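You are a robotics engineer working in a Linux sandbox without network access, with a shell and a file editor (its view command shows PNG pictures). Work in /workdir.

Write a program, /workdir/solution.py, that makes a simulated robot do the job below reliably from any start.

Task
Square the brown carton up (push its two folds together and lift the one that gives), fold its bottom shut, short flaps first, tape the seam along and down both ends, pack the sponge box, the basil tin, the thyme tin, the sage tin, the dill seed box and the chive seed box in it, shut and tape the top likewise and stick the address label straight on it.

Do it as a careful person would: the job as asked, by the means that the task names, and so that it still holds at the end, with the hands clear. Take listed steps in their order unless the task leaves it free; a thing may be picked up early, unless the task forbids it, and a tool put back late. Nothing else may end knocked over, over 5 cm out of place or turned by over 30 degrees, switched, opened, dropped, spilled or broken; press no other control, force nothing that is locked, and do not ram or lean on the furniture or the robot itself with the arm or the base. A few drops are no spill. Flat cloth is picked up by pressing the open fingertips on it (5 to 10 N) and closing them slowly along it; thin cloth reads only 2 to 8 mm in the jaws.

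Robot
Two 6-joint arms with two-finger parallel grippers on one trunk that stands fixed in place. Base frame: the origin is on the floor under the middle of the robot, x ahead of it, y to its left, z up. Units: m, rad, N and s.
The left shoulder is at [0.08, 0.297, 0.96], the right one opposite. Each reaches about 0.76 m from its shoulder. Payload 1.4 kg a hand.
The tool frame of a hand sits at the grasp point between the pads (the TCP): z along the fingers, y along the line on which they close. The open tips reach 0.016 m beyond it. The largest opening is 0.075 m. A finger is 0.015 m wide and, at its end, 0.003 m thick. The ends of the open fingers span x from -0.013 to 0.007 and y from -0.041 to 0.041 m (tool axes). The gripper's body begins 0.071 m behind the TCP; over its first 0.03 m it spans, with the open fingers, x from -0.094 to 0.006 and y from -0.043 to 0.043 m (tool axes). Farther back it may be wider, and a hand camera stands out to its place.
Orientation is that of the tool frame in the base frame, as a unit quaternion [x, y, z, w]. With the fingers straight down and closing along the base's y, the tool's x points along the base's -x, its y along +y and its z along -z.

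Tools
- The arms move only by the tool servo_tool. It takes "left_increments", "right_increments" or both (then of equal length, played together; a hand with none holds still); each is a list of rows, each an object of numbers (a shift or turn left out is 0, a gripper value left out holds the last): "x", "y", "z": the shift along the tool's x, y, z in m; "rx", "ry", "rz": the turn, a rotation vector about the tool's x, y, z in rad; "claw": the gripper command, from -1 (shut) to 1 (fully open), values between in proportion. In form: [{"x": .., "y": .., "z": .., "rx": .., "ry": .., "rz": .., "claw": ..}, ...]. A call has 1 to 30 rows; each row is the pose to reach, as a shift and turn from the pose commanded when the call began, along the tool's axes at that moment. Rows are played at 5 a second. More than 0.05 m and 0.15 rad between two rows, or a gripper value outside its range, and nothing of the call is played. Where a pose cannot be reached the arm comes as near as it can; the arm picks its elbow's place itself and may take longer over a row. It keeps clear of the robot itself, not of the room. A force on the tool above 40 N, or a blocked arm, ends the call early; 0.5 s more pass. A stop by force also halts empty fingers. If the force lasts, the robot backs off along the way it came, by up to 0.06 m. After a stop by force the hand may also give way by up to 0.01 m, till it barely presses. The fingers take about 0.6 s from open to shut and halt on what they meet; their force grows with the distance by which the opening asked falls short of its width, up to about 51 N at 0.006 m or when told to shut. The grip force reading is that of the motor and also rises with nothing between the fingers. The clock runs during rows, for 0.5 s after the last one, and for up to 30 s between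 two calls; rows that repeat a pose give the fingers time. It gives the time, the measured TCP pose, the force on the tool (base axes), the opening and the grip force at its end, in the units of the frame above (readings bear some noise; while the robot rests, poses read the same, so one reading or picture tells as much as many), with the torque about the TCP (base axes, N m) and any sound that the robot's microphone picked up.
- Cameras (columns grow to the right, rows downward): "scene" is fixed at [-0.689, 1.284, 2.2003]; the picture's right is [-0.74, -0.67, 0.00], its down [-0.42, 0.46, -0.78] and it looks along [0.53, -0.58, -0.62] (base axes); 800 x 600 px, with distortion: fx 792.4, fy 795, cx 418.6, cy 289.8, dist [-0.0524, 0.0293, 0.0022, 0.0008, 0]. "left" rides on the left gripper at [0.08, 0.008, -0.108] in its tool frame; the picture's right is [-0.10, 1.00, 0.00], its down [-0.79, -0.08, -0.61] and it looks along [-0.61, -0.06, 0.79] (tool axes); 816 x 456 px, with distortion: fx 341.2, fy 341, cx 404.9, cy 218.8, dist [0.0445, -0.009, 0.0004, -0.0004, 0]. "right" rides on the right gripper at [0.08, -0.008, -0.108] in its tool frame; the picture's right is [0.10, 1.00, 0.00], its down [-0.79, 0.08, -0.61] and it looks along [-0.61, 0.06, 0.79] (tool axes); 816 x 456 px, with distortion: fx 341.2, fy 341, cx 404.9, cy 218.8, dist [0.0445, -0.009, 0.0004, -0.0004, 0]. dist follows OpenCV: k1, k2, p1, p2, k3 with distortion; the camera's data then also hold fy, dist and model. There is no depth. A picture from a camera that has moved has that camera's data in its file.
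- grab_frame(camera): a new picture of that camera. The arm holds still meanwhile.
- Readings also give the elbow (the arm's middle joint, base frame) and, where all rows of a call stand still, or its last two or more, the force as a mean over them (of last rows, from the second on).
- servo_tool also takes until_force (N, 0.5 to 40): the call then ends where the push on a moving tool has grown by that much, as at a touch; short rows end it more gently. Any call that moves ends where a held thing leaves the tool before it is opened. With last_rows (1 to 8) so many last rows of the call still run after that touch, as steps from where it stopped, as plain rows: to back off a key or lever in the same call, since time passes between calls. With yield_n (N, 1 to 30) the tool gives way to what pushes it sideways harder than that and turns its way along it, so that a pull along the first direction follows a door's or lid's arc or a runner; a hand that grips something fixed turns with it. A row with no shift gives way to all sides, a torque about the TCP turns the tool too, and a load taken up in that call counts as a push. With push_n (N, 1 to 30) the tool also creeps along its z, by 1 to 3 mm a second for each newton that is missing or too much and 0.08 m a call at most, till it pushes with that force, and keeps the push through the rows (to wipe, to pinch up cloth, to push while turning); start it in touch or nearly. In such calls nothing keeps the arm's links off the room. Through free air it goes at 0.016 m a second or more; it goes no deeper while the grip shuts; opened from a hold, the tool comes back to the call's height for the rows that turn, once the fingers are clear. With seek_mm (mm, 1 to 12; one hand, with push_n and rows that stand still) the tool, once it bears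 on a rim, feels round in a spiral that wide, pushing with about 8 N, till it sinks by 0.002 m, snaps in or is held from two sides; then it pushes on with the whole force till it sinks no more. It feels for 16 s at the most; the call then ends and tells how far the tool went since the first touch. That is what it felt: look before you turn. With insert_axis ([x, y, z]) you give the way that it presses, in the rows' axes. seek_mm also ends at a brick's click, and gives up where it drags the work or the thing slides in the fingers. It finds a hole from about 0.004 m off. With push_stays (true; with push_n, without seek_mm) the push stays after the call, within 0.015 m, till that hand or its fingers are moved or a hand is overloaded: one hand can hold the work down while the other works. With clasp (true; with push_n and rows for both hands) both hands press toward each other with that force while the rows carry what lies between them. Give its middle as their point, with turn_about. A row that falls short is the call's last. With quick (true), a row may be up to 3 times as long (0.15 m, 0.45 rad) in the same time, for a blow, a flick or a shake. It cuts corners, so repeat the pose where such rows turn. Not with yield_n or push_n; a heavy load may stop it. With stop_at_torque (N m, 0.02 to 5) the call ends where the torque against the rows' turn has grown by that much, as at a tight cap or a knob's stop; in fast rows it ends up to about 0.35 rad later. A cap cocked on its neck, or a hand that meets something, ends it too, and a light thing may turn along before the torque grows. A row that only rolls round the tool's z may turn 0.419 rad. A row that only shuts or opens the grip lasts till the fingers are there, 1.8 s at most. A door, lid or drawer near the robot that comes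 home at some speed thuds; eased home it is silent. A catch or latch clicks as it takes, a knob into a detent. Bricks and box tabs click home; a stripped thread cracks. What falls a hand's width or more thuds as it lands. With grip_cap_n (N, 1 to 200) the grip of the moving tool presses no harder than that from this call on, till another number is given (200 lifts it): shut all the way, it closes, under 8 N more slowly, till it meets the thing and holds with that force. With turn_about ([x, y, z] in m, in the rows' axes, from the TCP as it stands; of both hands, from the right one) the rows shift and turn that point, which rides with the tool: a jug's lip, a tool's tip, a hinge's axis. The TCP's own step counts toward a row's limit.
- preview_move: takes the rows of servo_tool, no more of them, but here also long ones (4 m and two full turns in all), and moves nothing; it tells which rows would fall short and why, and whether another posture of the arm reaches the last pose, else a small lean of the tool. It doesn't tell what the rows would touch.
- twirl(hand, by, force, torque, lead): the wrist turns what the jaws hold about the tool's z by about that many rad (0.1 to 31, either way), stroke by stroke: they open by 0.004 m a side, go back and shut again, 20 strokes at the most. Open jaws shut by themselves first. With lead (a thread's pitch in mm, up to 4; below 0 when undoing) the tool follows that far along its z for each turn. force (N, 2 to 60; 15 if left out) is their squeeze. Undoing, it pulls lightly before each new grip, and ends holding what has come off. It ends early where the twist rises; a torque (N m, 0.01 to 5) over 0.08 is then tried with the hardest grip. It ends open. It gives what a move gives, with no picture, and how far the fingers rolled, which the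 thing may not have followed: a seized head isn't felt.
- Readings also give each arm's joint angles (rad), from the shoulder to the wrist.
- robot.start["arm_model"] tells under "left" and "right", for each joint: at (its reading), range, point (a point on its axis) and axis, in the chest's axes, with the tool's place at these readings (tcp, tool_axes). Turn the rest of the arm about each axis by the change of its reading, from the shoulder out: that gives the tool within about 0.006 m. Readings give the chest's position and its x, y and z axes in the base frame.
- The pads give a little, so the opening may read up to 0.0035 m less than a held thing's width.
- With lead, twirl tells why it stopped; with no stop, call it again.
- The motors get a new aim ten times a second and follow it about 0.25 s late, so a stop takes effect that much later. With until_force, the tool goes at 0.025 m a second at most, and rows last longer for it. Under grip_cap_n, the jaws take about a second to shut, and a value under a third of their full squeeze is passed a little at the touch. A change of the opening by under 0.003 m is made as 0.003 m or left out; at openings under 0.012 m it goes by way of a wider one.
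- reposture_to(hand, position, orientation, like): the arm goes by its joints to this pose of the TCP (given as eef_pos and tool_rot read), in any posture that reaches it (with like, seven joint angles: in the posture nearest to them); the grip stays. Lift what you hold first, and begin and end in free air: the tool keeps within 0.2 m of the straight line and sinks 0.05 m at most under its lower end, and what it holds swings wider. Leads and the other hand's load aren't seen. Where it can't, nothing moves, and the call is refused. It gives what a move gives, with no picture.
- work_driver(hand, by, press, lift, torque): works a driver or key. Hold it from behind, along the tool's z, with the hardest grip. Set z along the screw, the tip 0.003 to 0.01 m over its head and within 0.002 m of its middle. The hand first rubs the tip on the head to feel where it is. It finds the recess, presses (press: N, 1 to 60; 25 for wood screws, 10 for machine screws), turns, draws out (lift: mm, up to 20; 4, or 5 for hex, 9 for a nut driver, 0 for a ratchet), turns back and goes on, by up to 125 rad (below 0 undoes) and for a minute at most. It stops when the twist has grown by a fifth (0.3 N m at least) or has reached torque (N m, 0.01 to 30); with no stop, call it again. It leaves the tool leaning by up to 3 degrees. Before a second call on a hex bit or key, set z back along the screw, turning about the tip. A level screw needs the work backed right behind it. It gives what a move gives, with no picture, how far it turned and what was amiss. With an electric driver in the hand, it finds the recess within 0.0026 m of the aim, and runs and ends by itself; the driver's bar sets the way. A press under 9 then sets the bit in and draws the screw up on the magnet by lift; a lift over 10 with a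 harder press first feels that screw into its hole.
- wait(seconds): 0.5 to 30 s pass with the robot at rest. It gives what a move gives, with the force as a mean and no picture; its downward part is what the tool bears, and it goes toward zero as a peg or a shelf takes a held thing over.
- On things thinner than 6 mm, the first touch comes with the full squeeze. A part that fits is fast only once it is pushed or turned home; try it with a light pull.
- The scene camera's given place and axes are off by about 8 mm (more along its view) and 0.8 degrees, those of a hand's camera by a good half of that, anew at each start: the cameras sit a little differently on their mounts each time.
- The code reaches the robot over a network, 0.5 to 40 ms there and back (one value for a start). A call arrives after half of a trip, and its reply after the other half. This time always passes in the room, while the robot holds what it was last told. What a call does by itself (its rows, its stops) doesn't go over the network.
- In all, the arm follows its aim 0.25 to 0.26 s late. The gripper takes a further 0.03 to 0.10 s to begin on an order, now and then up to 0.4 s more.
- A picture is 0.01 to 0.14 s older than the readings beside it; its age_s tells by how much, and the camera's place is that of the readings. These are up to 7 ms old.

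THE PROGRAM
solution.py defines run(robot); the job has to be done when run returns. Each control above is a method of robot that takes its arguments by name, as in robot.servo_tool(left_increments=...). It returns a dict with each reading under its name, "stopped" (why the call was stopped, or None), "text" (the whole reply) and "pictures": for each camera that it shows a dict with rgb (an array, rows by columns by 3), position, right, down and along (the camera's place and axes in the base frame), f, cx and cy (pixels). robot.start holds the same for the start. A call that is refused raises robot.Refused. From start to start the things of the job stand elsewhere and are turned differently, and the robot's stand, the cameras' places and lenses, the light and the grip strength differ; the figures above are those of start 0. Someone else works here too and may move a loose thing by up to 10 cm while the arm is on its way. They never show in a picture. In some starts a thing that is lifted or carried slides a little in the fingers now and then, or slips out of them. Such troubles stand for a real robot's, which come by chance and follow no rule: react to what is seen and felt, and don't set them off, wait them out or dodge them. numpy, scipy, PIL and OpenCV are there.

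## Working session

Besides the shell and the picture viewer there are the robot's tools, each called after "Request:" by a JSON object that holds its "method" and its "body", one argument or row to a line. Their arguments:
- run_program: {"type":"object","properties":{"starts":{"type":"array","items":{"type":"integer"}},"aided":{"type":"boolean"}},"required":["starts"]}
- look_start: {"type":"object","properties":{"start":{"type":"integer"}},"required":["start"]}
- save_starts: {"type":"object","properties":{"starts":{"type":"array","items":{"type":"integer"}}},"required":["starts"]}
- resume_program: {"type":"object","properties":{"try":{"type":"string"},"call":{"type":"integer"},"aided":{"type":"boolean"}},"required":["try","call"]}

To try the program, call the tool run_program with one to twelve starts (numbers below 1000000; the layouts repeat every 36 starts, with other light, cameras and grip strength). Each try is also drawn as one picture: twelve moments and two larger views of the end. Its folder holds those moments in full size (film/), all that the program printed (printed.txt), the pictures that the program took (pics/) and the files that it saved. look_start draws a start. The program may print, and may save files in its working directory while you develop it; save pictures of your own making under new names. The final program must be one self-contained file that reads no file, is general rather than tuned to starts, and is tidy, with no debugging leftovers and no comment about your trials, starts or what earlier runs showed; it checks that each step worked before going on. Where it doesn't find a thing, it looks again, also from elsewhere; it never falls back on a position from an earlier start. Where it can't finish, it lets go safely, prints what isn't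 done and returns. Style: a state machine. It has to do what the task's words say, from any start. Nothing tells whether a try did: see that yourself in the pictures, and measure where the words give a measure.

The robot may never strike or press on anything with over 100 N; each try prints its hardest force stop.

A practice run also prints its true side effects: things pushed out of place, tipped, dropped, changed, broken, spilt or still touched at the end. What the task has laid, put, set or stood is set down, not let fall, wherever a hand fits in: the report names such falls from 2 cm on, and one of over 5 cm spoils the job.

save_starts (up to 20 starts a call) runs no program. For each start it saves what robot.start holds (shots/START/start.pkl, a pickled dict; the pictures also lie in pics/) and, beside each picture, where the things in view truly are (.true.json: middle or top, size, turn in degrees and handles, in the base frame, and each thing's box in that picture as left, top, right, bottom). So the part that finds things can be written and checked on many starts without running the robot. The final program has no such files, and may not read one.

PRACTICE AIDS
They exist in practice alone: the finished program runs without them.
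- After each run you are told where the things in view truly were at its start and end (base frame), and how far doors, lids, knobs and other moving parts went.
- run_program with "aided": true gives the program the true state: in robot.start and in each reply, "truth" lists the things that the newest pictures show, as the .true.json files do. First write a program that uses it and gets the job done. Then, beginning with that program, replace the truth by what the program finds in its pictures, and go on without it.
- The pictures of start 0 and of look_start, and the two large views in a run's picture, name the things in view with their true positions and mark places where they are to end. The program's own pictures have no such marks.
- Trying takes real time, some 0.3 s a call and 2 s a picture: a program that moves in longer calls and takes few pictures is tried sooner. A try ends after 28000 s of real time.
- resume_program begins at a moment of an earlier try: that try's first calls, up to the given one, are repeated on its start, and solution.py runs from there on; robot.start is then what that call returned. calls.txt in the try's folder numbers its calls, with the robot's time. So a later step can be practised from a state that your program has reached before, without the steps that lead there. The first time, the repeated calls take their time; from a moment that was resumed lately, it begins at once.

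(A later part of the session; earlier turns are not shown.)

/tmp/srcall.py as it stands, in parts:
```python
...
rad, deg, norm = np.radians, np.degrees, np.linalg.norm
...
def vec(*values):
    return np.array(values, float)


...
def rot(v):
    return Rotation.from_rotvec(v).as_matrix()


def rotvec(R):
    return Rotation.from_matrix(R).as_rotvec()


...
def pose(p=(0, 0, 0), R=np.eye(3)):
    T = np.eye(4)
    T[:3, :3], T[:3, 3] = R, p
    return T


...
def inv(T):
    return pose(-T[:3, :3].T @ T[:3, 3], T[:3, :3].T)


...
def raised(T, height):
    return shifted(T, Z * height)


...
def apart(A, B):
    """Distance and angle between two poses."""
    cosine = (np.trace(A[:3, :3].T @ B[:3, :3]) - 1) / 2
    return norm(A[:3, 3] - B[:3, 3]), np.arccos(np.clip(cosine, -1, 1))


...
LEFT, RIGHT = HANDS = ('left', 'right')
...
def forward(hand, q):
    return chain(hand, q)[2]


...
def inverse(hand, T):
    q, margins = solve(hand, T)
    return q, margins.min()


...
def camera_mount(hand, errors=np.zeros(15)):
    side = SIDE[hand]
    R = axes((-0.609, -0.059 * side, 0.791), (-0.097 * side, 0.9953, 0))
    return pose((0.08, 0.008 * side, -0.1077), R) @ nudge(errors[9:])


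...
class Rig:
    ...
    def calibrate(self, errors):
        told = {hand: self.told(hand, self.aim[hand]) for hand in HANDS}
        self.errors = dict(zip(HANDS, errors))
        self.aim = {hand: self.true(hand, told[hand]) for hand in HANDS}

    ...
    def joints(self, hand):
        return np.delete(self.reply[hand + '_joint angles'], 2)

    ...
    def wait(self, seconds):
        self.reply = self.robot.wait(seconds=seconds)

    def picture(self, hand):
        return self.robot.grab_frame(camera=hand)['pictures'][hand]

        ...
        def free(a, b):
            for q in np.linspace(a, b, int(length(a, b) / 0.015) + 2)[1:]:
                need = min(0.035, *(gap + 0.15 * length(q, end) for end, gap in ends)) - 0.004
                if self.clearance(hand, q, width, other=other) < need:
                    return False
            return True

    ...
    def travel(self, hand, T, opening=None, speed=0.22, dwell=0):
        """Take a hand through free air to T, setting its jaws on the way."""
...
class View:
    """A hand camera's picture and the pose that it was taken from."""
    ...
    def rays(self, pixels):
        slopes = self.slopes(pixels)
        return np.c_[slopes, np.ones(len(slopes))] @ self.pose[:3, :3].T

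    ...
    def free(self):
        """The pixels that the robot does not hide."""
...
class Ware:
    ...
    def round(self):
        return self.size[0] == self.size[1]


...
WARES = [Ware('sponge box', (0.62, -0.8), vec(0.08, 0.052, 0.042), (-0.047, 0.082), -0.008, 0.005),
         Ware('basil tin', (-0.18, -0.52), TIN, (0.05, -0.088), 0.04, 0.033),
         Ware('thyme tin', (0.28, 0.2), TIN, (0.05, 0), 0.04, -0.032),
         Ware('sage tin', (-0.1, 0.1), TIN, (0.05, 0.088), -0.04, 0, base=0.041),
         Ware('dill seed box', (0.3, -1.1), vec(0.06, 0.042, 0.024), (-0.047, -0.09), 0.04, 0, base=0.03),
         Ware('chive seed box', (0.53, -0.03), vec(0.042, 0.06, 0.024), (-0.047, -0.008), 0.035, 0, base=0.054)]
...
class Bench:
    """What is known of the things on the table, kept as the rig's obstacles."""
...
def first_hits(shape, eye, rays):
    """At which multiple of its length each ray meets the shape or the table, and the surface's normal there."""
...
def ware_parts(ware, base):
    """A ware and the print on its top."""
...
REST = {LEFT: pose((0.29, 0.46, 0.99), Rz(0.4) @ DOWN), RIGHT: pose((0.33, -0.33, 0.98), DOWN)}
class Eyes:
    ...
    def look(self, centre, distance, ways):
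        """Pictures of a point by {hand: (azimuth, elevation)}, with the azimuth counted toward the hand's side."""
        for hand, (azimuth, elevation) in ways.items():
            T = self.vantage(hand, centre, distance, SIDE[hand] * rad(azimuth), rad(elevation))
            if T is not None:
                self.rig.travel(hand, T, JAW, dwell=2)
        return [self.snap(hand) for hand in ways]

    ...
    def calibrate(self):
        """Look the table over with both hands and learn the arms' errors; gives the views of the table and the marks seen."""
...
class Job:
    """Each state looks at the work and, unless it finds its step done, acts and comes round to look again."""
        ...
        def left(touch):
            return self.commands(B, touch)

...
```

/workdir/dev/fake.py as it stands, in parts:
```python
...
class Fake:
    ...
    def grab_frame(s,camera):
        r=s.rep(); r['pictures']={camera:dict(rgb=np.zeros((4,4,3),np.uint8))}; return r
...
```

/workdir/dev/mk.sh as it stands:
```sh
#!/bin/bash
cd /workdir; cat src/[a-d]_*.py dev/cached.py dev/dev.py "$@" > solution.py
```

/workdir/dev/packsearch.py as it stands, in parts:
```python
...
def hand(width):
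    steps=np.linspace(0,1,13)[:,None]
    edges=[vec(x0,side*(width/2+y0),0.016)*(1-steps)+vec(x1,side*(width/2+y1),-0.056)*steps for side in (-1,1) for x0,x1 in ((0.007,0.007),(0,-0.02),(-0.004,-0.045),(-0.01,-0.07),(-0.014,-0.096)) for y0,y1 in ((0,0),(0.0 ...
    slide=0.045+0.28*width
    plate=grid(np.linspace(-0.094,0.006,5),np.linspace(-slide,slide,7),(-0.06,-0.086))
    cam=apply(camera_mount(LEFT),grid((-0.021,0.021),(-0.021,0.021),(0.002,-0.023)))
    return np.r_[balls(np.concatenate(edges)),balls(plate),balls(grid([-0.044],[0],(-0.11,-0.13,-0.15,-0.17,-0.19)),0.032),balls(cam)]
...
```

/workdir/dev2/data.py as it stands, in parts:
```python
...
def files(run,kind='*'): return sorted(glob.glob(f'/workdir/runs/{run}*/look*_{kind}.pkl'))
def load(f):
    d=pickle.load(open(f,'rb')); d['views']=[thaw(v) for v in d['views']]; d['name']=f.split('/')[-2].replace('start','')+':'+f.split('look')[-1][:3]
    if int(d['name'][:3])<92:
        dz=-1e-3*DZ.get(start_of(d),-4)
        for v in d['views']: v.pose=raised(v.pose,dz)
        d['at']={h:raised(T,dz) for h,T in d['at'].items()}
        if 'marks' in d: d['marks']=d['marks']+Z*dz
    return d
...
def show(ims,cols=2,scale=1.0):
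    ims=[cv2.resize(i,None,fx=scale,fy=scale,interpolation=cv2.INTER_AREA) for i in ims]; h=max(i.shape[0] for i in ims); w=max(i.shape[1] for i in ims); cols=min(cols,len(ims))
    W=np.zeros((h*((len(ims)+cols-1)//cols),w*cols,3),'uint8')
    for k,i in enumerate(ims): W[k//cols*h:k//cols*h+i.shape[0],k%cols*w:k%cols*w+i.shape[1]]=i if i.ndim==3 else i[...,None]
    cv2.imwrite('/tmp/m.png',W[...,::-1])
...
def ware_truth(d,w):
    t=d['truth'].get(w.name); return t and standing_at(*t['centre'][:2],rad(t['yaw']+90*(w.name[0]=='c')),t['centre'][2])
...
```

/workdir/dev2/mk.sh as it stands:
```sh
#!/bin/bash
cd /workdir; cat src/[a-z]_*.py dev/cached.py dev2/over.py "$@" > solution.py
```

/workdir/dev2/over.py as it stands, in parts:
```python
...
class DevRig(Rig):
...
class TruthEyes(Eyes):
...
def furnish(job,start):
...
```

View /tmp/m.png

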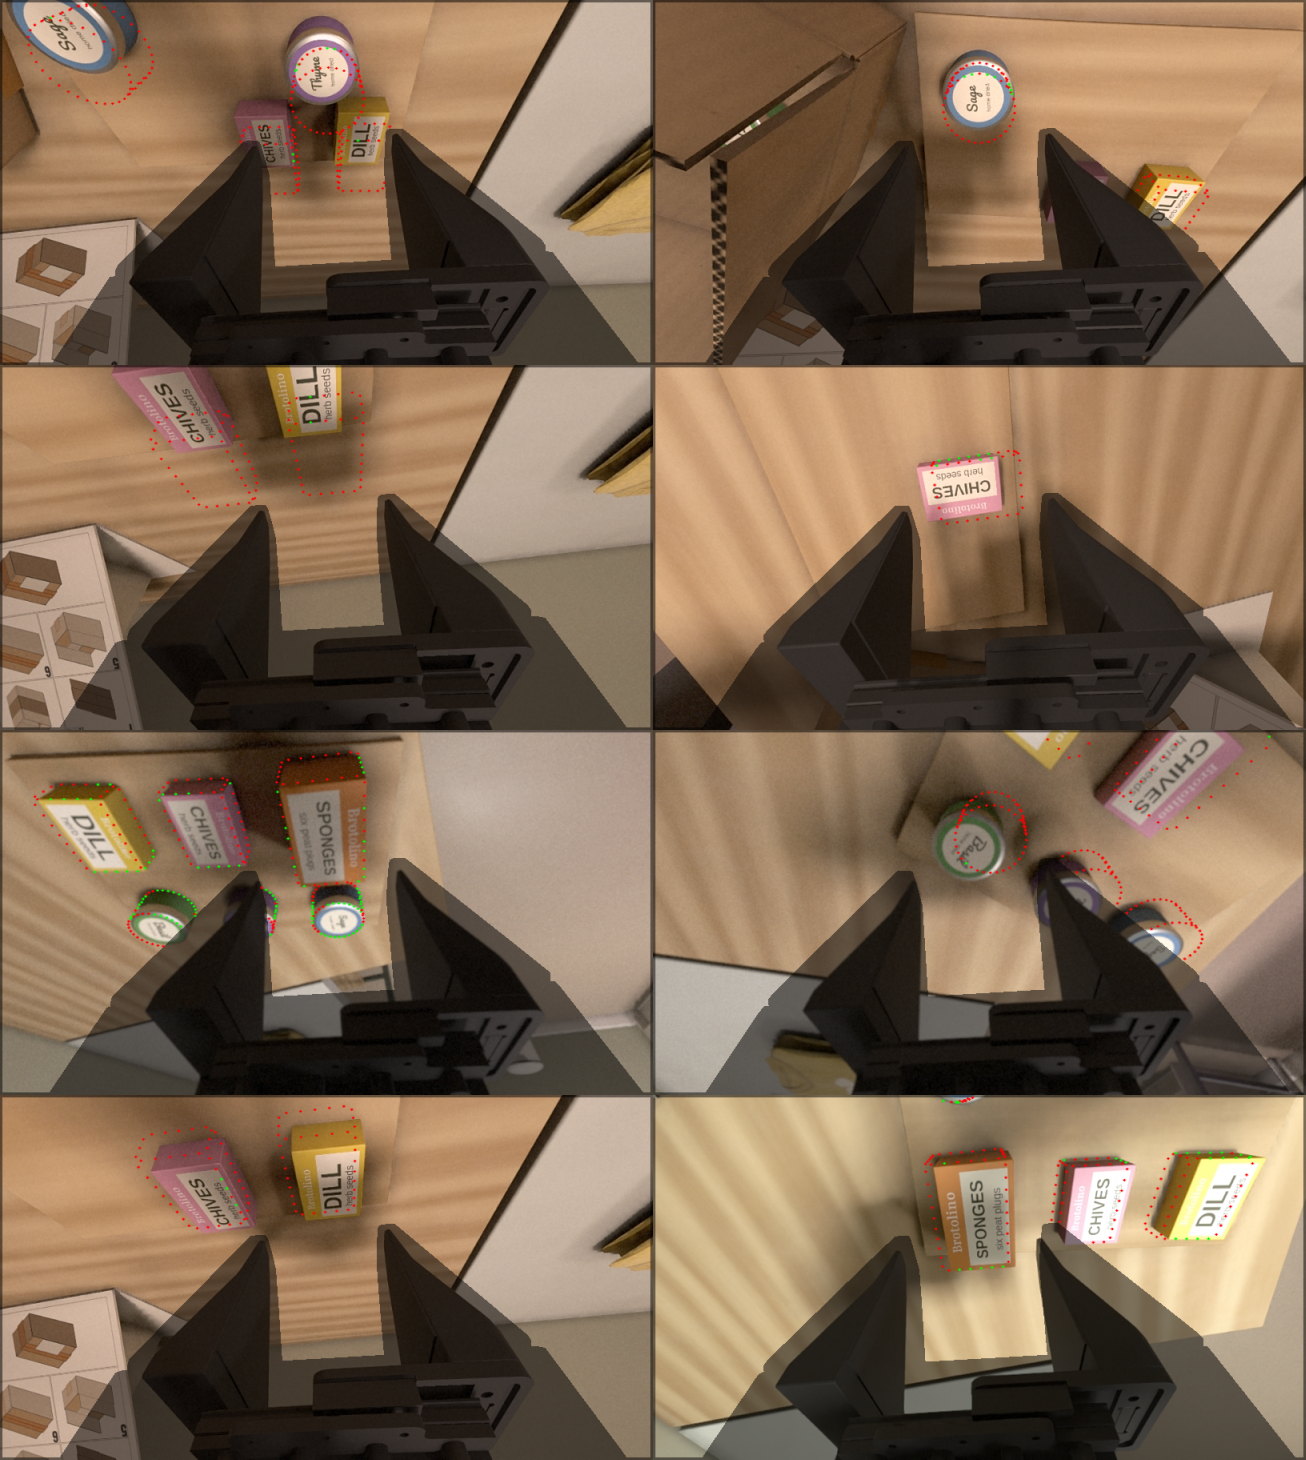

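```bash
cd /workdir; ls runs/091_start3/pics | wc -l; ls runs/091_start3/pics | tail -3; cat > /tmp/a.py <<'E'
from data import *
import json
for r in ('091_start3','088_start16'):
    J=[(json.load(open(f)),f) for f in sorted(glob.glob(f'/workdir/runs/{r}/pics/*.json')) if 'true' not in f and 'scene' not in f]
    key={}
    for j,f in J: key[hashlib.md5(cv2.imread(f[:-5]+'.png')[::40,::40,::-1].tobytes()).hexdigest()]=j
    for f in files(r)[1:]:
        d=load(f); o=''
        for v in d['views']:
            j=key.get(hashlib.md5(v.rgb[::40,::40].tobytes()).hexdigest())
            if not j: continue
            C=forward(v.hand,v.q)@camera_mount(v.hand); J2=pose(j['position'],np.column_stack([j['right'],j['down'],j['along']])); a=apart(C,J2)
            if a[0]>0.002: o+=' %s %.0fmm %.1f'%(v.hand[0],a[0]*1e3,deg(a[1]))
        if o: print(d['name'],d['kind'],o,end='; ')
print(J[-1][0])
E
time dev2/py /tmp/a.py; grep -E "^(96[5-9]|97[0-9])\." runs/091_start3/log.txt | sed 's/ \([a-z_]*:[0-9]*\).* l\[/ \1 l[/' | cut -c1-100
```

```text
320
591_left.png
592_right.json
592_right.png
{'position': [0.3425, -0.179, 1.0532], 'right': [0.8434, 0.2111, 0.494], 'down': [0.4328, -0.8117, -0.3921], 'along': [0.3183, 0.5445, -0.776], 'f': 341.2, 'cx': 404.9, 'cy': 218.8, 'fy': 341.0, 'dist': [0.0445, -0.009, 0.0004, -0.0004, 0], 'model': 'radial', 'age_s': 0.029}
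965.8 look:1091 l[392, 236, 971]F[-2, -3, 0]w75 r[313, 63, 974]F[0, 0, 0]w75
967.4 look:1091 l[392, 236, 971]F[-2, -2, 2]w75 r[313, 63, 974]F[0, -1, 1]w75
972.1 pick:1769 l[591, 452, 814]F[9, 2, -1]w64 r[313, 63, 974]F[0, 0, 1]w75
974.1 pick:1773 l[597, 453, 756]F[5, 1, 1]w64 r[313, 63, 974]F[1, -1, 0]w75
977.1 pick:1774 l[599, 453, 756]F[-8, -2, 1]w41 r[313, 63, 974]F[1, -1, 1]w75
978.2 pick:1779 l[599, 454, 818]F[5, 2, -1]w41 r[313, 63, 974]F[0, 0, 0]w75
real	0m9.401s
user	0m7.928s
sys	0m0.628s
```

```bash
cd /workdir; cat > /tmp/a.py <<'E'
from data import *
import json
for r in ('091_start3','088_start16'):
    J=[(json.load(open(f)),f) for f in sorted(glob.glob(f'/workdir/runs/{r}/pics/*.json')) if 'true' not in f and 'scene' not in f]
    P=np.array([j['position'] for j,f in J]); S=np.array([cv2.resize(cv2.imread(f[:-5]+'.png'),(16,9),interpolation=cv2.INTER_AREA)[...,::-1].ravel() for j,f in J],float)
    for f in files(r,'ware')+files(r,'gun'):
        d=load(f); o=''
        for v in d['views']:
            e=norm(S-cv2.resize(v.rgb,(16,9),interpolation=cv2.INTER_AREA).ravel(),axis=1); j=J[e.argmin()][0]
            C=forward(v.hand,v.q)@camera_mount(v.hand); J2=pose(j['position'],np.column_stack([j['right'],j['down'],j['along']])); a=apart(C,J2)
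            o+=' %s %.1fmm %.1f age %.2f e%.0f'%(v.hand[0],a[0]*1e3,deg(a[1]),j['age_s'],e.min())
        print(d['name'],d['kind'],o)
E
time dev2/py /tmp/a.py; grep -n -E " 97[0-4]\.[0-9]" runs/091_start3/calls.txt | cut -c1-200
```

```text
091_3:035 ware  l 1.6mm 0.3 age 0.04 e0
091_3:037 ware  l 0.3mm 0.2 age 0.03 e0
091_3:039 ware  l 0.8mm 0.0 age 0.04 e0
091_3:040 ware  l 1.2mm 0.0 age 0.02 e0
091_3:042 ware  l 1.2mm 0.0 age 0.05 e0
091_3:044 ware  l 1.1mm 0.5 age 0.04 e0
091_3:046 ware  l 1.1mm 0.5 age 0.04 e0
091_3:014 gun  r 0.4mm 0.0 age 0.04 e0
091_3:015 gun  r 0.8mm 0.0 age 0.03 e0
091_3:018 gun  r 0.9mm 0.2 age 0.04 e0
091_3:021 gun  r 1.1mm 0.6 age 0.05 e0
088_16:037 ware  l 1.1mm 0.0 age 0.03 e0
088_16:038 ware  l 1.0mm 0.3 age 0.03 e0
088_16:040 ware  l 1.0mm 0.4 age 0.05 e0
088_16:041 ware  l 0.6mm 0.5 age 0.05 e0
088_16:043 ware  l 1.1mm 0.0 age 0.03 e0
088_16:044 ware  l 0.8mm 0.0 age 0.02 e0
088_16:046 ware  l 0.6mm 0.4 age 0.05 e0
088_16:047 ware  l 0.5mm 0.5 age 0.05 e0
088_16:049 ware  l 1.0mm 0.8 age 0.04 e0
088_16:050 ware  l 1.1mm 0.2 age 0.04 e0
088_16:052 ware  l 0.9mm 0.0 age 0.03 e0
088_16:053 ware  l 0.5mm 0.0 age 0.03 e0
088_16:016 gun  r 1.6mm 0.3 age 0.03 e0
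088_16:017 gun  r 1.0mm 0.7 age 0.04 e0
088_16:020 gun  r 0.9mm 0.0 age 0.02 e0
088_16:023 gun  r 0.7mm 0.0 age 0.03 e0
088_16:062 gun  r 0.9mm 0.0 age 0.03 e0
088_16:065 gun  r 0.8mm 0.0 age 0.04 e0
088_16:067 gun  r 1.2mm 0.0 age 0.04 e0
088_16:068 gun  r 1.1mm 0.1 age 0.04 e0
405:405 972.1 s servo_tool
406:406 972.1 s grab_frame
407:407 974.1 s servo_tool
real	0m7.292s
user	0m6.606s
sys	0m0.389s
```

```bash
cd /workdir; head -12 dev2/x10.py; cat > dev2/x11.py <<'E'
def run(robot):
    g=DevRig(robot); b=Bench(g); e=pickle.load(open('/workdir/dev2/err3.pkl','rb')); g.calibrate([e[h] for h in HANDS]); job=Job(g,b,TruthEyes(g,b)); furnish(job,3)
    g.travel(RIGHT,REST[RIGHT])
    def grey(p): return cv2.cvtColor(p['rgb'][:170,200:700],cv2.COLOR_RGB2GRAY).astype('float32')
    for q,dw in (([-0.27,1.23,0.49,1.13,1.47,-0.35],0),([-0.23,1.12,0.62,1.33,1.57,-0.23],0),([-0.27,1.23,0.49,1.13,1.47,-0.35],2),([-0.32,0.37,1.89,0.83,1.71,1.],0)):
        job.eyes.look(vec(0.47,0.05,0.85),0.36,{LEFT:(135,45)})
        g.travel(LEFT,forward(LEFT,vec(*q)),0.064,dwell=dw); ps=[]; qs=[]
        for k in range(5):
            ps.append(g.picture(LEFT)); qs.append(g.joints(LEFT))
            if k%2==0: time.sleep(0.1)
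            else: g.wait(0.5)
        print([np.round(cv2.phaseCorrelate(grey(p),grey(ps[-1]))[0],1).tolist() for p in ps[:-1]],[deg(x-qs[-1]).round(1).tolist() for x in qs[:3:2]],[p['age_s'] for p in ps])
E
dev2/mk.sh dev2/x11.py
```

```text
def quick(robot):
    start=which(robot); g=DevRig(robot); b=Bench(g); job=Job(g,b,TruthEyes(g,b)); e=pickle.load(open(f'/workdir/dev2/err{start}.pkl','rb')); g.calibrate([e[h] for h in HANDS]); furnish(job,start); return job,start
def folds(angle,force,p,gap=0.0,height=0.0):
    rl,rh,ll,lh=p
    stop=vec(-0.01,0.112+gap,lh); fold=vec(-0.01,-0.11-gap-0.152*np.cos(angle),rh+max(0.152*np.sin(angle-rad(2)),0))
    push,seat=unit(stop-fold)*force,-Z*(2+force/5)*(height==0)*(lh<0.002)
    return {LEFT:(fingertip(stop+Z*height,leaning(LEFT,ll,-0.15)),seat-push),RIGHT:(fingertip(fold+Z*height,leaning(RIGHT,rl,-0.15)),push)}
def run(robot):
    job,start=quick(robot); g=job.rig; b=job.bench
    g.travel(RIGHT,REST[RIGHT]); tube=job.eyes.find_carton(); goal=job.site(tube,(-10,0,10),SQUARING); job.drag(goal)
    print('dragged off',(apply(inv(goal),b.carton.place[:3,3])*1e3).round(),round(deg(apart(goal,b.carton.place)[1])))
    def now():
```

Request:
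{"method": "run_program", "body": {
  "starts": [3],
  "aided": true
}}

```text
start 3: the program ran to its end; ended at 53 s after 43 calls; force stops 0; side effects: none; picture: runs/092_start3/film.png
truly, at the start (base frame, m): brown carton middle [0.525, 0.048, 0.742], turned -98.0 degrees; sponge box middle [0.591, 0.283, 0.77], turned 180.0 degrees; brown carton inside top [0.481, 0.054, 0.818], turned -98.0 degrees; basil tin middle [0.502, 0.458, 0.765], turned 169.0 degrees; thyme tin middle [0.498, 0.37, 0.765], turned 177.0 degrees; sage tin middle [0.494, 0.282, 0.765], turned -175.0 degrees; dill seed box middle [0.599, 0.455, 0.761], turned 175.0 degrees; chive seed box middle [0.596, 0.373, 0.761], turned 177.0 degrees; address label middle [0.5, -0.455, 0.824], turned -86.0 degrees; brown carton back bottom flap middle [0.418, -0.089, 0.751], turned to 0.0 degrees (shut 90.0, open 0.0); brown carton right bottom flap middle [0.417, -0.124, 0.744], turned to -0.0 degrees (shut 90.0, open 0.0); brown carton front bottom flap middle [0.437, 0.06, 0.742], turned to 0.0 degrees (shut 90.0, open 0.0); brown carton left bottom flap middle [0.446, 0.094, 0.748], turned to 0.0 degrees (shut 90.0, open 0.0); brown carton back wall middle [0.506, -0.1, 0.751], turned to 178.0 degrees (shut 90.0, open 0.0); brown carton left wall middle [0.53, 0.083, 0.748], turned to 2.0 degrees (shut 90.0, open 0.0); brown carton back top flap middle [0.594, -0.112, 0.751], turned to 0.0 degrees (shut 90.0, open 0.0)
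truly, at the end (base frame, m): sponge box middle [0.591, 0.283, 0.77], turned 180.0 degrees; brown carton inside top [0.481, 0.054, 0.818], turned -98.0 degrees; basil tin middle [0.502, 0.458, 0.765], turned 169.0 degrees; thyme tin middle [0.498, 0.37, 0.765], turned 177.0 degrees; sage tin middle [0.494, 0.282, 0.765], turned -175.0 degrees; dill seed box middle [0.599, 0.455, 0.761], turned 175.0 degrees; chive seed box middle [0.596, 0.373, 0.761], turned 177.0 degrees; address label middle [0.5, -0.455, 0.824], turned -86.0 degrees; goods board middle [0.548, 0.368, 0.744], turned 177.0 degrees; green tape gun middle [0.495, -0.319, 0.778], turned 4.0 degrees; tape board middle [0.5, -0.387, 0.744], turned -86.0 degrees; label feeder middle [0.526, -0.453, 0.786], turned -86.0 degrees; brown carton left bottom flap middle [0.446, 0.094, 0.748], turned to 0.0 degrees (shut 90.0, open 0.0); brown carton right bottom flap middle [0.417, -0.124, 0.744], turned to -0.0 degrees (shut 90.0, open 0.0); brown carton back bottom flap middle [0.418, -0.089, 0.751], turned to 0.0 degrees (shut 90.0, open 0.0); brown carton right wall middle [0.501, -0.135, 0.744], turned to 2.0 degrees (shut 90.0, open 0.0)
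truly, parts that move: brown carton back bottom flap turns from 90 (shut) to 0 (open) degrees: 0 at the start, 0 to 0 on the way, 0 at the end; brown carton right bottom flap turns from 90 (shut) to 0 (open) degrees: -0 at the start, -0 to -0 on the way, -0 at the end; brown carton front bottom flap turns from 90 (shut) to 0 (open) degrees: 0 at the start, 0 to 0 on the way, 0 at the end; brown carton left bottom flap turns from 90 (shut) to 0 (open) degrees: 0 at the start, 0 to 0 on the way, 0 at the end; brown carton back wall turns from 90 (shut) to 0 (open) degrees: 178 at the start, 178 to 178 on the way, 178 at the end; brown carton left wall turns from 90 (shut) to 0 (open) degrees: 2 at the start, 2 to 2 on the way, 2 at the end; brown carton back top flap turns from 90 (shut) to 0 (open) degrees: 0 at the start, 0 to 0 on the way, 0 at the end; brown carton right wall turns from 90 (shut) to 0 (open) degrees: 2 at the start, 2 to 2 on the way, 2 at the end
[[35.2, 66.9], [35.3, 72.3], [14.6, 30.8], [11.7, 33.8]] [[0.0, 1.0, -0.4, 1.0, 0.0, -0.1], [0.0, 0.0, -0.3, 0.0, 0.0, 0.0]] [0.026, 0.033, 0.026, 0.043, 0.036]
[[36.2, -76.5], [37.8, -69.6], [17.8, 67.7], [14.3, 59.9]] [[0.0, 0.2, 0.3, 0.6, 0.0, 0.0], [0.0, 0.0, -0.2, 0.1, 0.0, 0.0]] [0.033, 0.029, 0.023, 0.039, 0.033]
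[[0.3, 0.0], [47.7, -72.1], [16.1, 34.9], [10.9, 25.4]] [[0.0, 0.2, -0.1, 0.7, 0.0, 0.0], [0.0, -0.1, -0.1, 0.0, 0.0, 0.0]] [0.05, 0.046, 0.04, 0.023, 0.05]
[[0.0, -0.2], [0.0, -0.2], [0.0, -0.1], [0.0, -0.1]] [[0.0, 0.0, 0.1, 0.0, 0.0, 0.0], [0.0, 0.0, 0.0, 0.0, 0.0, 0.0]] [0.043, 0.05, 0.043, 0.05, 0.043]
```

```bash
cd /workdir; ls runs/092_start3/pics/*left.png; cat > /tmp/a.py <<'E'
from data import *
fs=sorted(glob.glob('/workdir/runs/092_start3/pics/*left.png'))
fs=fs[-24:]
show([cv2.imread(f)[:260,150:700,::-1] for k,f in enumerate(fs[:18]) if k%6],5,0.55)
E
dev2/py /tmp/a.py
```

```text
runs/092_start3/pics/000_left.png
runs/092_start3/pics/006_left.png
runs/092_start3/pics/008_left.png
runs/092_start3/pics/009_left.png
runs/092_start3/pics/012_left.png
runs/092_start3/pics/013_left.png
runs/092_start3/pics/015_left.png
runs/092_start3/pics/018_left.png
runs/092_start3/pics/020_left.png
runs/092_start3/pics/021_left.png
runs/092_start3/pics/024_left.png
runs/092_start3/pics/025_left.png
runs/092_start3/pics/027_left.png
runs/092_start3/pics/030_left.png
runs/092_start3/pics/033_left.png
runs/092_start3/pics/034_left.png
runs/092_start3/pics/036_left.png
runs/092_start3/pics/037_left.png
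runs/092_start3/pics/039_left.png
runs/092_start3/pics/042_left.png
runs/092_start3/pics/044_left.png
runs/092_start3/pics/045_left.png
runs/092_start3/pics/047_left.png
runs/092_start3/pics/048_left.png
runs/092_start3/pics/051_left.png
```

View /tmp/m.png

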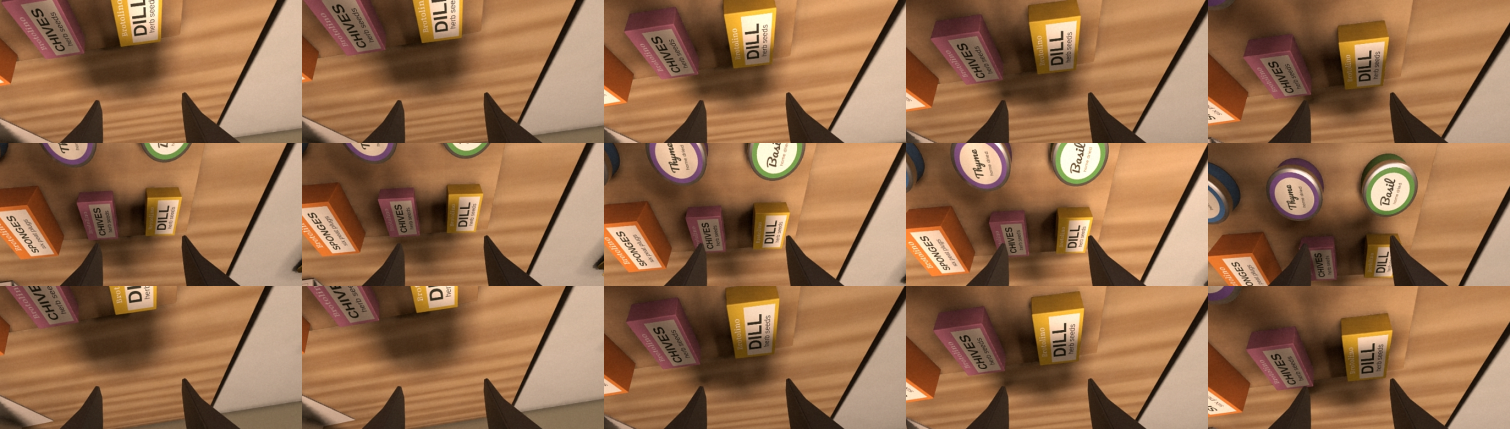

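```bash
cd /workdir; cat runs/092_start3/calls.txt | head -24; cat > /tmp/a.py <<'E'
from data import *
import json
e=pickle.load(open('/workdir/dev2/err3.pkl','rb'))[LEFT]
d=load(files('091_start3','survey')[0])
parts=[(s,ware_truth(d,w)@pose(-Z*w.size[2]/2)@T) for w in WARES for s,T in ware_parts(w,0)[:1]]
sift=cv2.SIFT_create(contrastThreshold=0.01)
def view(n):
    j=json.load(open(f'/workdir/runs/092_start3/pics/{n:03d}_left.json')); j['rgb']=cv2.imread(f'/workdir/runs/092_start3/pics/{n:03d}_left.png')[...,::-1].copy()
    T=pose(j['position'],np.column_stack([j['right'],j['down'],j['along']]))@inv(camera_mount(LEFT)); q=inverse(LEFT,T)[0]
    v=View(j,LEFT,q,e,0.064,[]); v.pose=raised(v.pose,0.007); v.k,v.w=sift.detectAndCompute(cv2.resize(cv2.cvtColor(v.rgb,cv2.COLOR_RGB2GRAY),None,fx=2,fy=2),cv2.resize(v.free.astype('uint8'),None,fx=2,fy=2)); v.k=np.array([k.pt for k in v.k])/2; return v
for ns in ((8,9,12,13,15),(20,21,24,25,27),(33,34,36,37,39)):
    V=[view(n) for n in ns]; r=V[-1]; rays=r.rays(r.k); P=r.pose[:3,3]+rays*first_hits(parts,r.pose[:3,3],rays)[0][:,None]
    for n,v in zip(ns,V):
        m=[a for a,b in cv2.BFMatcher().knnMatch(v.w,r.w,2) if a.distance<0.75*b.distance]
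        ok,rv,tv,inl=cv2.solvePnPRansac(P[[a.trainIdx for a in m]],v.k[[a.queryIdx for a in m]],v.lens,v.dist,reprojectionError=2)
        C=inv(pose(tv.ravel(),rot(rv.ravel()))); back=inv(camera_mount(LEFT,e))
        print(n,len(inl),'shift',((C@back)[:3,3]-(v.pose@back)[:3,3]).round(3),'turn',deg(rotvec(C[:3,:3]@v.pose[:3,:3].T)).round(1),'dq',deg(inverse(LEFT,C@back)[0]-inverse(LEFT,v.pose@back)[0]).round(1))
E
dev2/py /tmp/a.py
```

```text
1 0.8 s reposture_to
2 3.4 s servo_tool
3 4.2 s reposture_to
4 9.6 s servo_tool
5 9.7 s grab_frame
6 14.4 s servo_tool
7 14.4 s grab_frame
8 14.6 s grab_frame
9 15.6 s wait
10 15.7 s grab_frame
11 15.8 s grab_frame
12 16.8 s wait
13 16.9 s grab_frame
14 22.2 s servo_tool
15 22.2 s grab_frame
16 26.9 s servo_tool
17 26.9 s grab_frame
18 27.0 s grab_frame
19 28.1 s wait
20 28.1 s grab_frame
21 28.2 s grab_frame
22 29.3 s wait
23 29.3 s grab_frame
24 34.4 s servo_tool
8 149 shift [0.032 0.008 0.038] turn [ 1.8 -6.4 -0. ] dq [  0.1   4.6 -16.4   5.1   0.    0. ]
9 84 shift [0.023 0.007 0.044] turn [  2.9 -11.4   1.6] dq [ -0.1 -10.1  12.  -13.8   0.4   1.5]
12 298 shift [0.008 0.003 0.015] turn [ 1.1 -4.3  0.6] dq [-0.  -4.2  5.6 -5.9  0.1  0.6]
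13 368 shift [0.007 0.002 0.01 ] turn [ 0.6 -2.7  0.3] dq [-0.  -2.   2.2 -2.9 -0.   0.3]
15 2051 shift [-0. -0.  0.] turn [ 0. -0.  0.] dq [-0. -0.  0. -0.  0.  0.]
20 153 shift [0.035 0.008 0.036] turn [ 1.6 -7.4  0.1] dq [  0.    7.4 -23.1   8.1  -0.1   0.1]
21 143 shift [0.035 0.007 0.037] turn [ 1.9 -9.1  0.1] dq [ 0.   0.2 -9.  -0.5 -0.2  0.1]
24 291 shift [0.021 0.005 0.021] turn [ 1.1 -4.9 -0. ] dq [ 0.   0.7 -6.2  0.4  0.  -0. ]
25 315 shift [0.017 0.004 0.017] turn [ 1.  -4.1 -0.1] dq [ 0.   0.6 -5.3  0.5 -0.  -0.1]
27 2059 shift [-0.  0.  0.] turn [ 0. -0. -0.] dq [-0. -0. -0.  0.  0. -0.]
33 70 shift [0.039 0.01  0.049] turn [ 2.2 -8.  -0.1] dq [  0.    9.5 -28.2  10.3   0.   -0. ]
34 26 shift [ 0.036 -0.021  0.016] turn [  0.1 -11.2   2.8] dq [  2.5  -6.4  11.3 -16.4  -0.1   6. ]
36 272 shift [0.012 0.004 0.015] turn [ 0.9 -3.6  0.3] dq [-0.1 -1.7  0.5 -2.6 -0.   0.2]
37 330 shift [0.007 0.002 0.01 ] turn [ 0.7 -2.9  0.4] dq [-0.1 -2.5  3.1 -3.6  0.1  0.4]
39 1983 shift [-0. -0.  0.] turn [-0. -0.  0.] dq [-0. -0.  0. -0. -0.  0.]
```

```bash
cd /workdir; cat > dev2/x11.py <<'E'
def run(robot):
    g=DevRig(robot); b=Bench(g); e=pickle.load(open('/workdir/dev2/err3.pkl','rb')); g.calibrate([e[h] for h in HANDS]); job=Job(g,b,TruthEyes(g,b)); furnish(job,3)
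    g.travel(RIGHT,REST[RIGHT]); out=[]
    for x,speed in ((0.59,0.22),(0.59,0.08),(0.55,0.22),(0.51,0.22),(0.46,0.22)):
        job.eyes.look(vec(0.47,0.05,0.85),0.36,{LEFT:(135,45)})
        T=forward(LEFT,vec(-0.27,1.23,0.49,1.13,1.47,-0.35)); T[0,3]+=x-0.59; T[2,3]+=0.01
        g.travel(LEFT,T,0.064,speed=speed); ps=[]; rs=[g.reply]; sc=[]
        for k in range(9):
            ps.append(g.picture(LEFT)); 
            if not out and k in (0,4,8): sc.append(robot.grab_frame(camera='scene')['pictures']['scene']['rgb'])
            time.sleep(0.45 if k<7 else 2)
        g.wait(0.5); out.append(dict(ps=ps,sc=sc,q=[np.delete(r['left_joint angles'],2) for r in (rs[0],g.reply)],text=rs[0]['text']))
    pickle.dump(out,open('drift.pkl','wb'))
E
dev2/mk.sh dev2/x11.py
```

```text
(no output)
```

Request:
{"method": "run_program", "body": {
  "starts": [3]
}}

```text
start 3: the program ran to its end; ended at 103 s after 72 calls; force stops 0; side effects: none; picture: runs/093_start3/film.png
truly, at the start (base frame, m): brown carton middle [0.525, 0.048, 0.742], turned -98.0 degrees; sponge box middle [0.591, 0.283, 0.77], turned 180.0 degrees; brown carton inside top [0.481, 0.054, 0.818], turned -98.0 degrees; basil tin middle [0.502, 0.458, 0.765], turned 169.0 degrees; thyme tin middle [0.498, 0.37, 0.765], turned 177.0 degrees; sage tin middle [0.494, 0.282, 0.765], turned -175.0 degrees; dill seed box middle [0.599, 0.455, 0.761], turned 175.0 degrees; chive seed box middle [0.596, 0.373, 0.761], turned 177.0 degrees; address label middle [0.5, -0.455, 0.824], turned -86.0 degrees; brown carton back bottom flap middle [0.418, -0.089, 0.751], turned to 0.0 degrees (shut 90.0, open 0.0); brown carton right bottom flap middle [0.417, -0.124, 0.744], turned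 to -0.0 degrees (shut 90.0, open 0.0); brown carton front bottom flap middle [0.437, 0.06, 0.742], turned to 0.0 degrees (shut 90.0, open 0.0); brown carton left bottom flap middle [0.446, 0.094, 0.748], turned to 0.0 degrees (shut 90.0, open 0.0); brown carton back wall middle [0.506, -0.1, 0.751], turned to 178.0 degrees (shut 90.0, open 0.0); brown carton left wall middle [0.53, 0.083, 0.748], turned to 2.0 degrees (shut 90.0, open 0.0); brown carton back top flap middle [0.594, -0.112, 0.751], turned to 0.0 degrees (shut 90.0, open 0.0)
truly, at the end (base frame, m): brown carton middle [0.525, 0.048, 0.742], turned -98.0 degrees; sponge box middle [0.591, 0.283, 0.77], turned 180.0 degrees; brown carton inside top [0.481, 0.054, 0.818], turned -98.0 degrees; basil tin middle [0.502, 0.458, 0.765], turned 169.0 degrees; thyme tin middle [0.498, 0.37, 0.765], turned 177.0 degrees; sage tin middle [0.494, 0.282, 0.765], turned -175.0 degrees; dill seed box middle [0.599, 0.455, 0.761], turned 175.0 degrees; chive seed box middle [0.596, 0.373, 0.761], turned 177.0 degrees; address label middle [0.5, -0.455, 0.824], turned -86.0 degrees; goods board middle [0.548, 0.368, 0.744], turned 177.0 degrees; green tape gun middle [0.495, -0.319, 0.778], turned 4.0 degrees; tape board middle [0.5, -0.387, 0.744], turned -86.0 degrees; label feeder middle [0.526, -0.453, 0.786], turned -86.0 degrees; brown carton right bottom flap middle [0.417, -0.124, 0.744], turned to -0.0 degrees (shut 90.0, open 0.0); brown carton back bottom flap middle [0.418, -0.089, 0.751], turned to 0.0 degrees (shut 90.0, open 0.0); brown carton right wall middle [0.501, -0.135, 0.744], turned to 2.0 degrees (shut 90.0, open 0.0)
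truly, parts that move: brown carton back bottom flap turns from 90 (shut) to 0 (open) degrees: 0 at the start, 0 to 0 on the way, 0 at the end; brown carton right bottom flap turns from 90 (shut) to 0 (open) degrees: -0 at the start, -0 to -0 on the way, -0 at the end; brown carton front bottom flap turns from 90 (shut) to 0 (open) degrees: 0 at the start, 0 to 0 on the way, 0 at the end; brown carton left bottom flap turns from 90 (shut) to 0 (open) degrees: 0 at the start, 0 to 0 on the way, 0 at the end; brown carton back wall turns from 90 (shut) to 0 (open) degrees: 178 at the start, 178 to 178 on the way, 178 at the end; brown carton left wall turns from 90 (shut) to 0 (open) degrees: 2 at the start, 2 to 2 on the way, 2 at the end; brown carton back top flap turns from 90 (shut) to 0 (open) degrees: 0 at the start, 0 to 0 on the way, 0 at the end; brown carton left top flap turns from 90 (shut) to 0 (open) degrees: 0 at the start, 0 to 0 on the way, 0 at the end
```

```bash
cd /workdir; cat > /tmp/a.py <<'E'
from data import *
e=pickle.load(open('/workdir/dev2/err3.pkl','rb'))[LEFT]
d=load(files('091_start3','survey')[0])
parts=[(s,ware_truth(d,w)@pose(-Z*w.size[2]/2)@T) for w in WARES for s,T in ware_parts(w,0)[:1]]
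sift=cv2.SIFT_create(contrastThreshold=0.01)
def view(j):
    T=pose(j['position'],np.column_stack([j['right'],j['down'],j['along']]))@inv(camera_mount(LEFT)); q=inverse(LEFT,T)[0]
    v=View(j,LEFT,q,e,0.064,[]); v.pose=raised(v.pose,0.007); v.k,v.w=sift.detectAndCompute(cv2.resize(cv2.cvtColor(v.rgb,cv2.COLOR_RGB2GRAY),None,fx=2,fy=2),cv2.resize(v.free.astype('uint8'),None,fx=2,fy=2)); v.k=np.array([k.pt for k in v.k])/2; return v
out=pickle.load(open(sorted(glob.glob('/workdir/runs/*/drift.pkl'))[-1],'rb'))
for o in out:
    V=[view(p) for p in o['ps']]; r=V[-1]; rays=r.rays(r.k); P=r.pose[:3,3]+rays*first_hits(parts,r.pose[:3,3],rays)[0][:,None]; s=[]
    for v in V[:-1]:
        m=[a for a,b in cv2.BFMatcher().knnMatch(v.w,r.w,2) if a.distance<0.75*b.distance]
        ok,rv,tv,inl=cv2.solvePnPRansac(P[[a.trainIdx for a in m]],v.k[[a.queryIdx for a in m]],v.lens,v.dist,reprojectionError=2)
        C=inv(pose(tv.ravel(),rot(rv.ravel()))); back=inv(camera_mount(LEFT,e))
        s.append('%.0f,%.0f,%.1f'%(*(((C@back)[:3,3]-(v.pose@back)[:3,3])*1e3)[::2],deg(rotvec(C[:3,:3]@v.pose[:3,:3].T))[1]))
    print(o['q'][0].round(2),deg(o['q'][1]-o['q'][0]).round(1),' '.join(s))
print(out[0]['text'][:900])
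a,b,c=out[0]['sc']; show([a,cv2.absdiff(a,c)*3],2,0.9)
E
dev2/py /tmp/a.py
```

```text
[-0.25  1.24  0.44  1.18  1.5  -0.34] [ 0.  -0.5  0.3 -0.8  0.   0. ] 26,38,-8.2 30,41,-7.3 20,24,-4.5 7,9,-2.3 0,0,0.0 0,-0,0.0 0,-0,0.0 0,-0,0.0
[-0.25  1.21  0.47  1.15  1.5  -0.34] [0.  0.  0.4 0.  0.  0. ] 10,17,-4.6 1,1,-0.5 -0,-0,-0.0 -0,-0,-0.0 -0,0,0.0 -0,0,-0.0 -0,0,0.0 0,0,-0.0
[-0.27  1.01  0.85  1.03  1.49 -0.36] [ 0.   0.  -0.1  0.   0.   0. ] 0,0,-0.0 0,-0,0.0 0,0,-0.0 0,0,-0.0 0,0,0.0 0,0,-0.0 0,0,-0.0 0,0,-0.0
[-0.3   0.82  1.21  0.86  1.48 -0.39] [ 0.1  0.1 -0.1  0.1  0.1 -0.2] -0,0,-0.1 0,0,-0.0 0,0,-0.0 0,-0,-0.0 0,0,-0.0 0,0,-0.0 0,0,-0.0 -0,0,-0.0
[-0.33  0.63  1.55  0.73  1.48 -0.42] [0.  0.1 0.  0.  0.  0. ] 0,0,-0.0 -0,0,0.0 -0,0,0.0 0,0,-0.0 0,-0,0.0 -0,-0,-0.0 -0,0,0.0 -0,0,0.0
clock: 14.3
left_eef_pos: [0.5889, 0.4365, 0.8356]
left_tool_rot: [0.053, 0.988, 0.005, 0.144]
left_contact_force: [9.3, 2.1, -1.5]
left_wrist_torque: [-0.08, 0.07, 0.06]
left_gripper_width: 0.064
left_grasp_force: 0.1
left_joint angles: [-0.248, 1.239, 0.0, 0.442, 1.182, 1.496, -0.344]
left_elbow: [0.321, 0.366, 1.046]
right_eef_pos: [0.3299, -0.3322, 0.9813]
right_tool_rot: [-0.004, 1.0, -0.016, 0.002]
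right_contact_force: [2.2, -0.8, 0.8]
right_wrist_torque: [-0.04, -0.04, 0.01]
right_gripper_width: 0.075
right_grasp_force: 0.0
right_joint angles: [-0.086, 0.159, 0.0, 1.648, 1.328, 1.602, -0.091]
right_elbow: [0.1219, -0.3049, 1.2211]
left joints allow a turn about the tool's z of: [1.745, -0.873]
chest position: [0.0002, 0.0, 0.96]
chest axes: [[1.0, 0.0, 0.0], [0.0, 1.0, 0.0], [0.0, 0.0, 1.0]]
```

View /tmp/m.png

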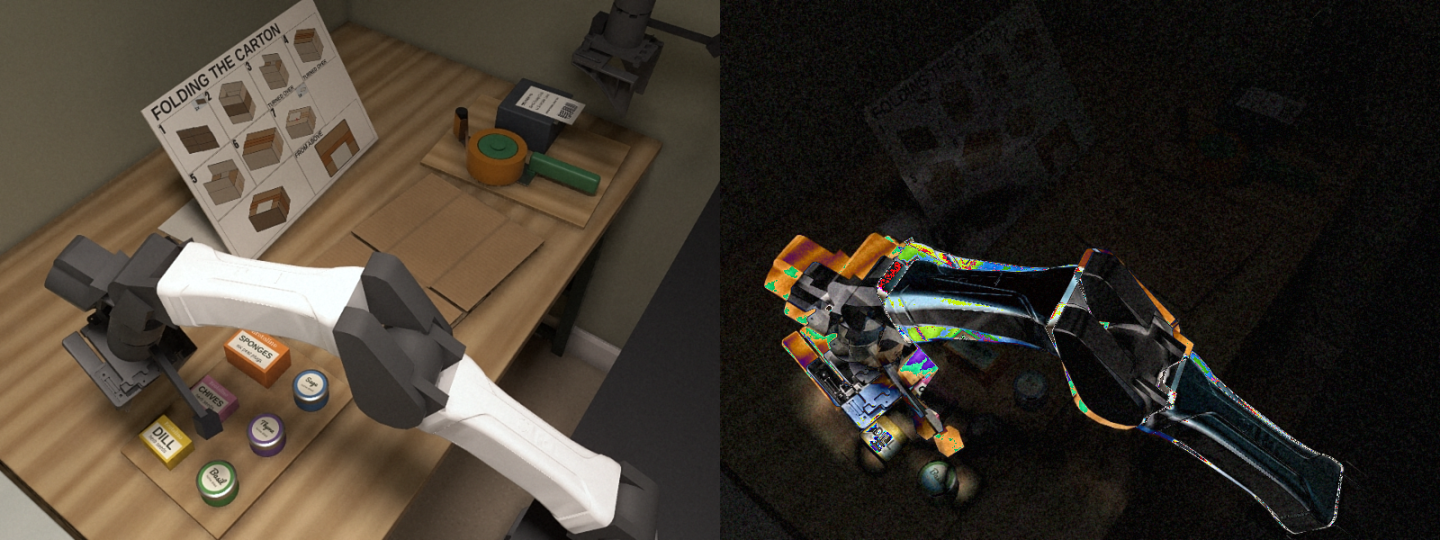

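```bash
cd /workdir
sed -n 1,58p src/b_arms.py; sed -n 98,112p src/b_arms.py; cat dev2/fk.sh
```

```text
# ------------------------------------------------------------------ the arms

LEFT, RIGHT = HANDS = ('left', 'right')
SIDE = {LEFT: 1.0, RIGHT: -1.0}
OTHER = {LEFT: RIGHT, RIGHT: LEFT}
DOWN = np.diag([-1.0, 1.0, -1.0])
LIMITS = np.array([[-2.58, 3.02], [-1.536, 2.06], [0.035, 3.054], [-1.536, 1.536], [0.035, 3.107], [-2.06, 2.06]])
UPPER_ARM, FOREARM, WRIST_LINK = 0.264, vec(-0.06, 0, 0.245), 0.074
WRIST_TO_TCP = vec(0.044, 0, 0.1663)
FINGERTIP = vec(0, 0, 0.016)
JAW = 0.075
STIFFNESS = vec(350, 350, 300, 11, 10.5, 11)
RESTING = vec(0, 0.2, 1.7, 1.24, 1.57, 0)
LEVERS = vec(0.45, 0.45, 0.35, 0.25, 0.2, 0.15)


def shoulder(hand):
    return vec(0.06, 0.3 * SIDE[hand], 0.96)


def chain(hand, q):
    """The joints' places, the wrist link's orientation and the tool pose."""
    mirror = -SIDE[hand]
    A = Rz(mirror * q[0])
    top = shoulder(hand) + 0.02 * A[:, 0]
    elbow = top + A @ Ry(q[1])[:, 2] * UPPER_ARM
    knuckle = elbow + A @ Ry(q[1] + q[2]) @ FOREARM
    link = A @ Ry(q[1] + q[2] + q[3])
    wrist = knuckle + link[:, 2] * WRIST_LINK
    R = link @ Rx(mirror * (q[4] - np.pi / 2)) @ Rz(mirror * q[5])
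    return (top, elbow, knuckle, wrist), link, pose(wrist + R @ WRIST_TO_TCP, R)


def forward(hand, q):
    return chain(hand, q)[2]


def solve(hand, T):
    """Joint angles for a tool pose, and how far each, and the arm's stretch, keeps from its limit."""
    mirror, R = -SIDE[hand], T[:3, :3]
    wrist = T[:3, 3] - R @ WRIST_TO_TCP - shoulder(hand)
    azimuth = np.arctan2(wrist[1], wrist[0])
    M = Rz(-azimuth) @ R
    pitch = wrap(np.arctan2(M[0, 2], M[2, 2]) - 2.1) + 2.1
    out = np.hypot(*wrist[:2]) - 0.02 - WRIST_LINK * np.sin(pitch)
    up = wrist[2] - WRIST_LINK * np.cos(pitch)
    a, b, d = UPPER_ARM, norm(FOREARM), np.hypot(out, up)
    bend = np.arccos(np.clip((d * d - a * a - b * b) / (2 * a * b), -1, 1))
    lift = np.arctan2(out, up) - np.arctan2(b * np.sin(bend), a + b * np.cos(bend))
    elbow = bend + np.arctan2(-FOREARM[0], FOREARM[2])
    swing = np.arcsin(np.clip(-M[1, 2], -1, 1))
    q = vec(mirror * azimuth, lift, elbow, pitch - lift - elbow, mirror * swing + np.pi / 2,
            mirror * np.arctan2(M[1, 0], M[1, 1]))
    return q, np.r_[np.minimum(q - LIMITS[:, 0], LIMITS[:, 1] - q), (a + b - 0.002 - d) * 10]


def inverse(hand, T):
    q, margins = solve(hand, T)

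def reachable(hand, T):
    """T itself, or the pose nearest to it that the arm can take."""
    q, margin = inverse(hand, T)
    if margin > 0.008:
        return T

    def miss(q):
        P = forward(hand, q)
        return np.r_[P[:3, 3] - T[:3, 3], 0.015 * rotvec(P[:3, :3] @ T[:3, :3].T)]

    low, high = LIMITS[:, 0] + 0.008, LIMITS[:, 1] - 0.008
    low[2] = 0.45
    return forward(hand, least_squares(miss, np.clip(q, low + 1e-4, high - 1e-4), bounds=(low, high), max_nfev=25).x)

#!/bin/bash
cd /workdir; export OMP_NUM_THREADS=1 OPENBLAS_NUM_THREADS=1; mkdir -p /tmp/fk
echo "$@" | tr ' ' '\n' | xargs -P2 -I{} sh -c 'python dev/fake.py {} 0 > /tmp/fk/{}.txt 2>&1'
for k in "$@"; do echo -n "== $k $(grep -o "DONE[0-9]* [0-9]*" /tmp/fk/$k.txt | tail -1) "; sed "s,[A-Z_]*[0-9]\+ [0-9]\+; ,,g" /tmp/fk/$k.txt | grep -v "^ at\|MARK\|^clock\|^calib\|'feeder'.*label" | awk '{c[$0]++; if(c[$0]==1) print}' | head -8 | tr '\n' ';' | cut -c1-420; echo; done | grep -v '^$'
```

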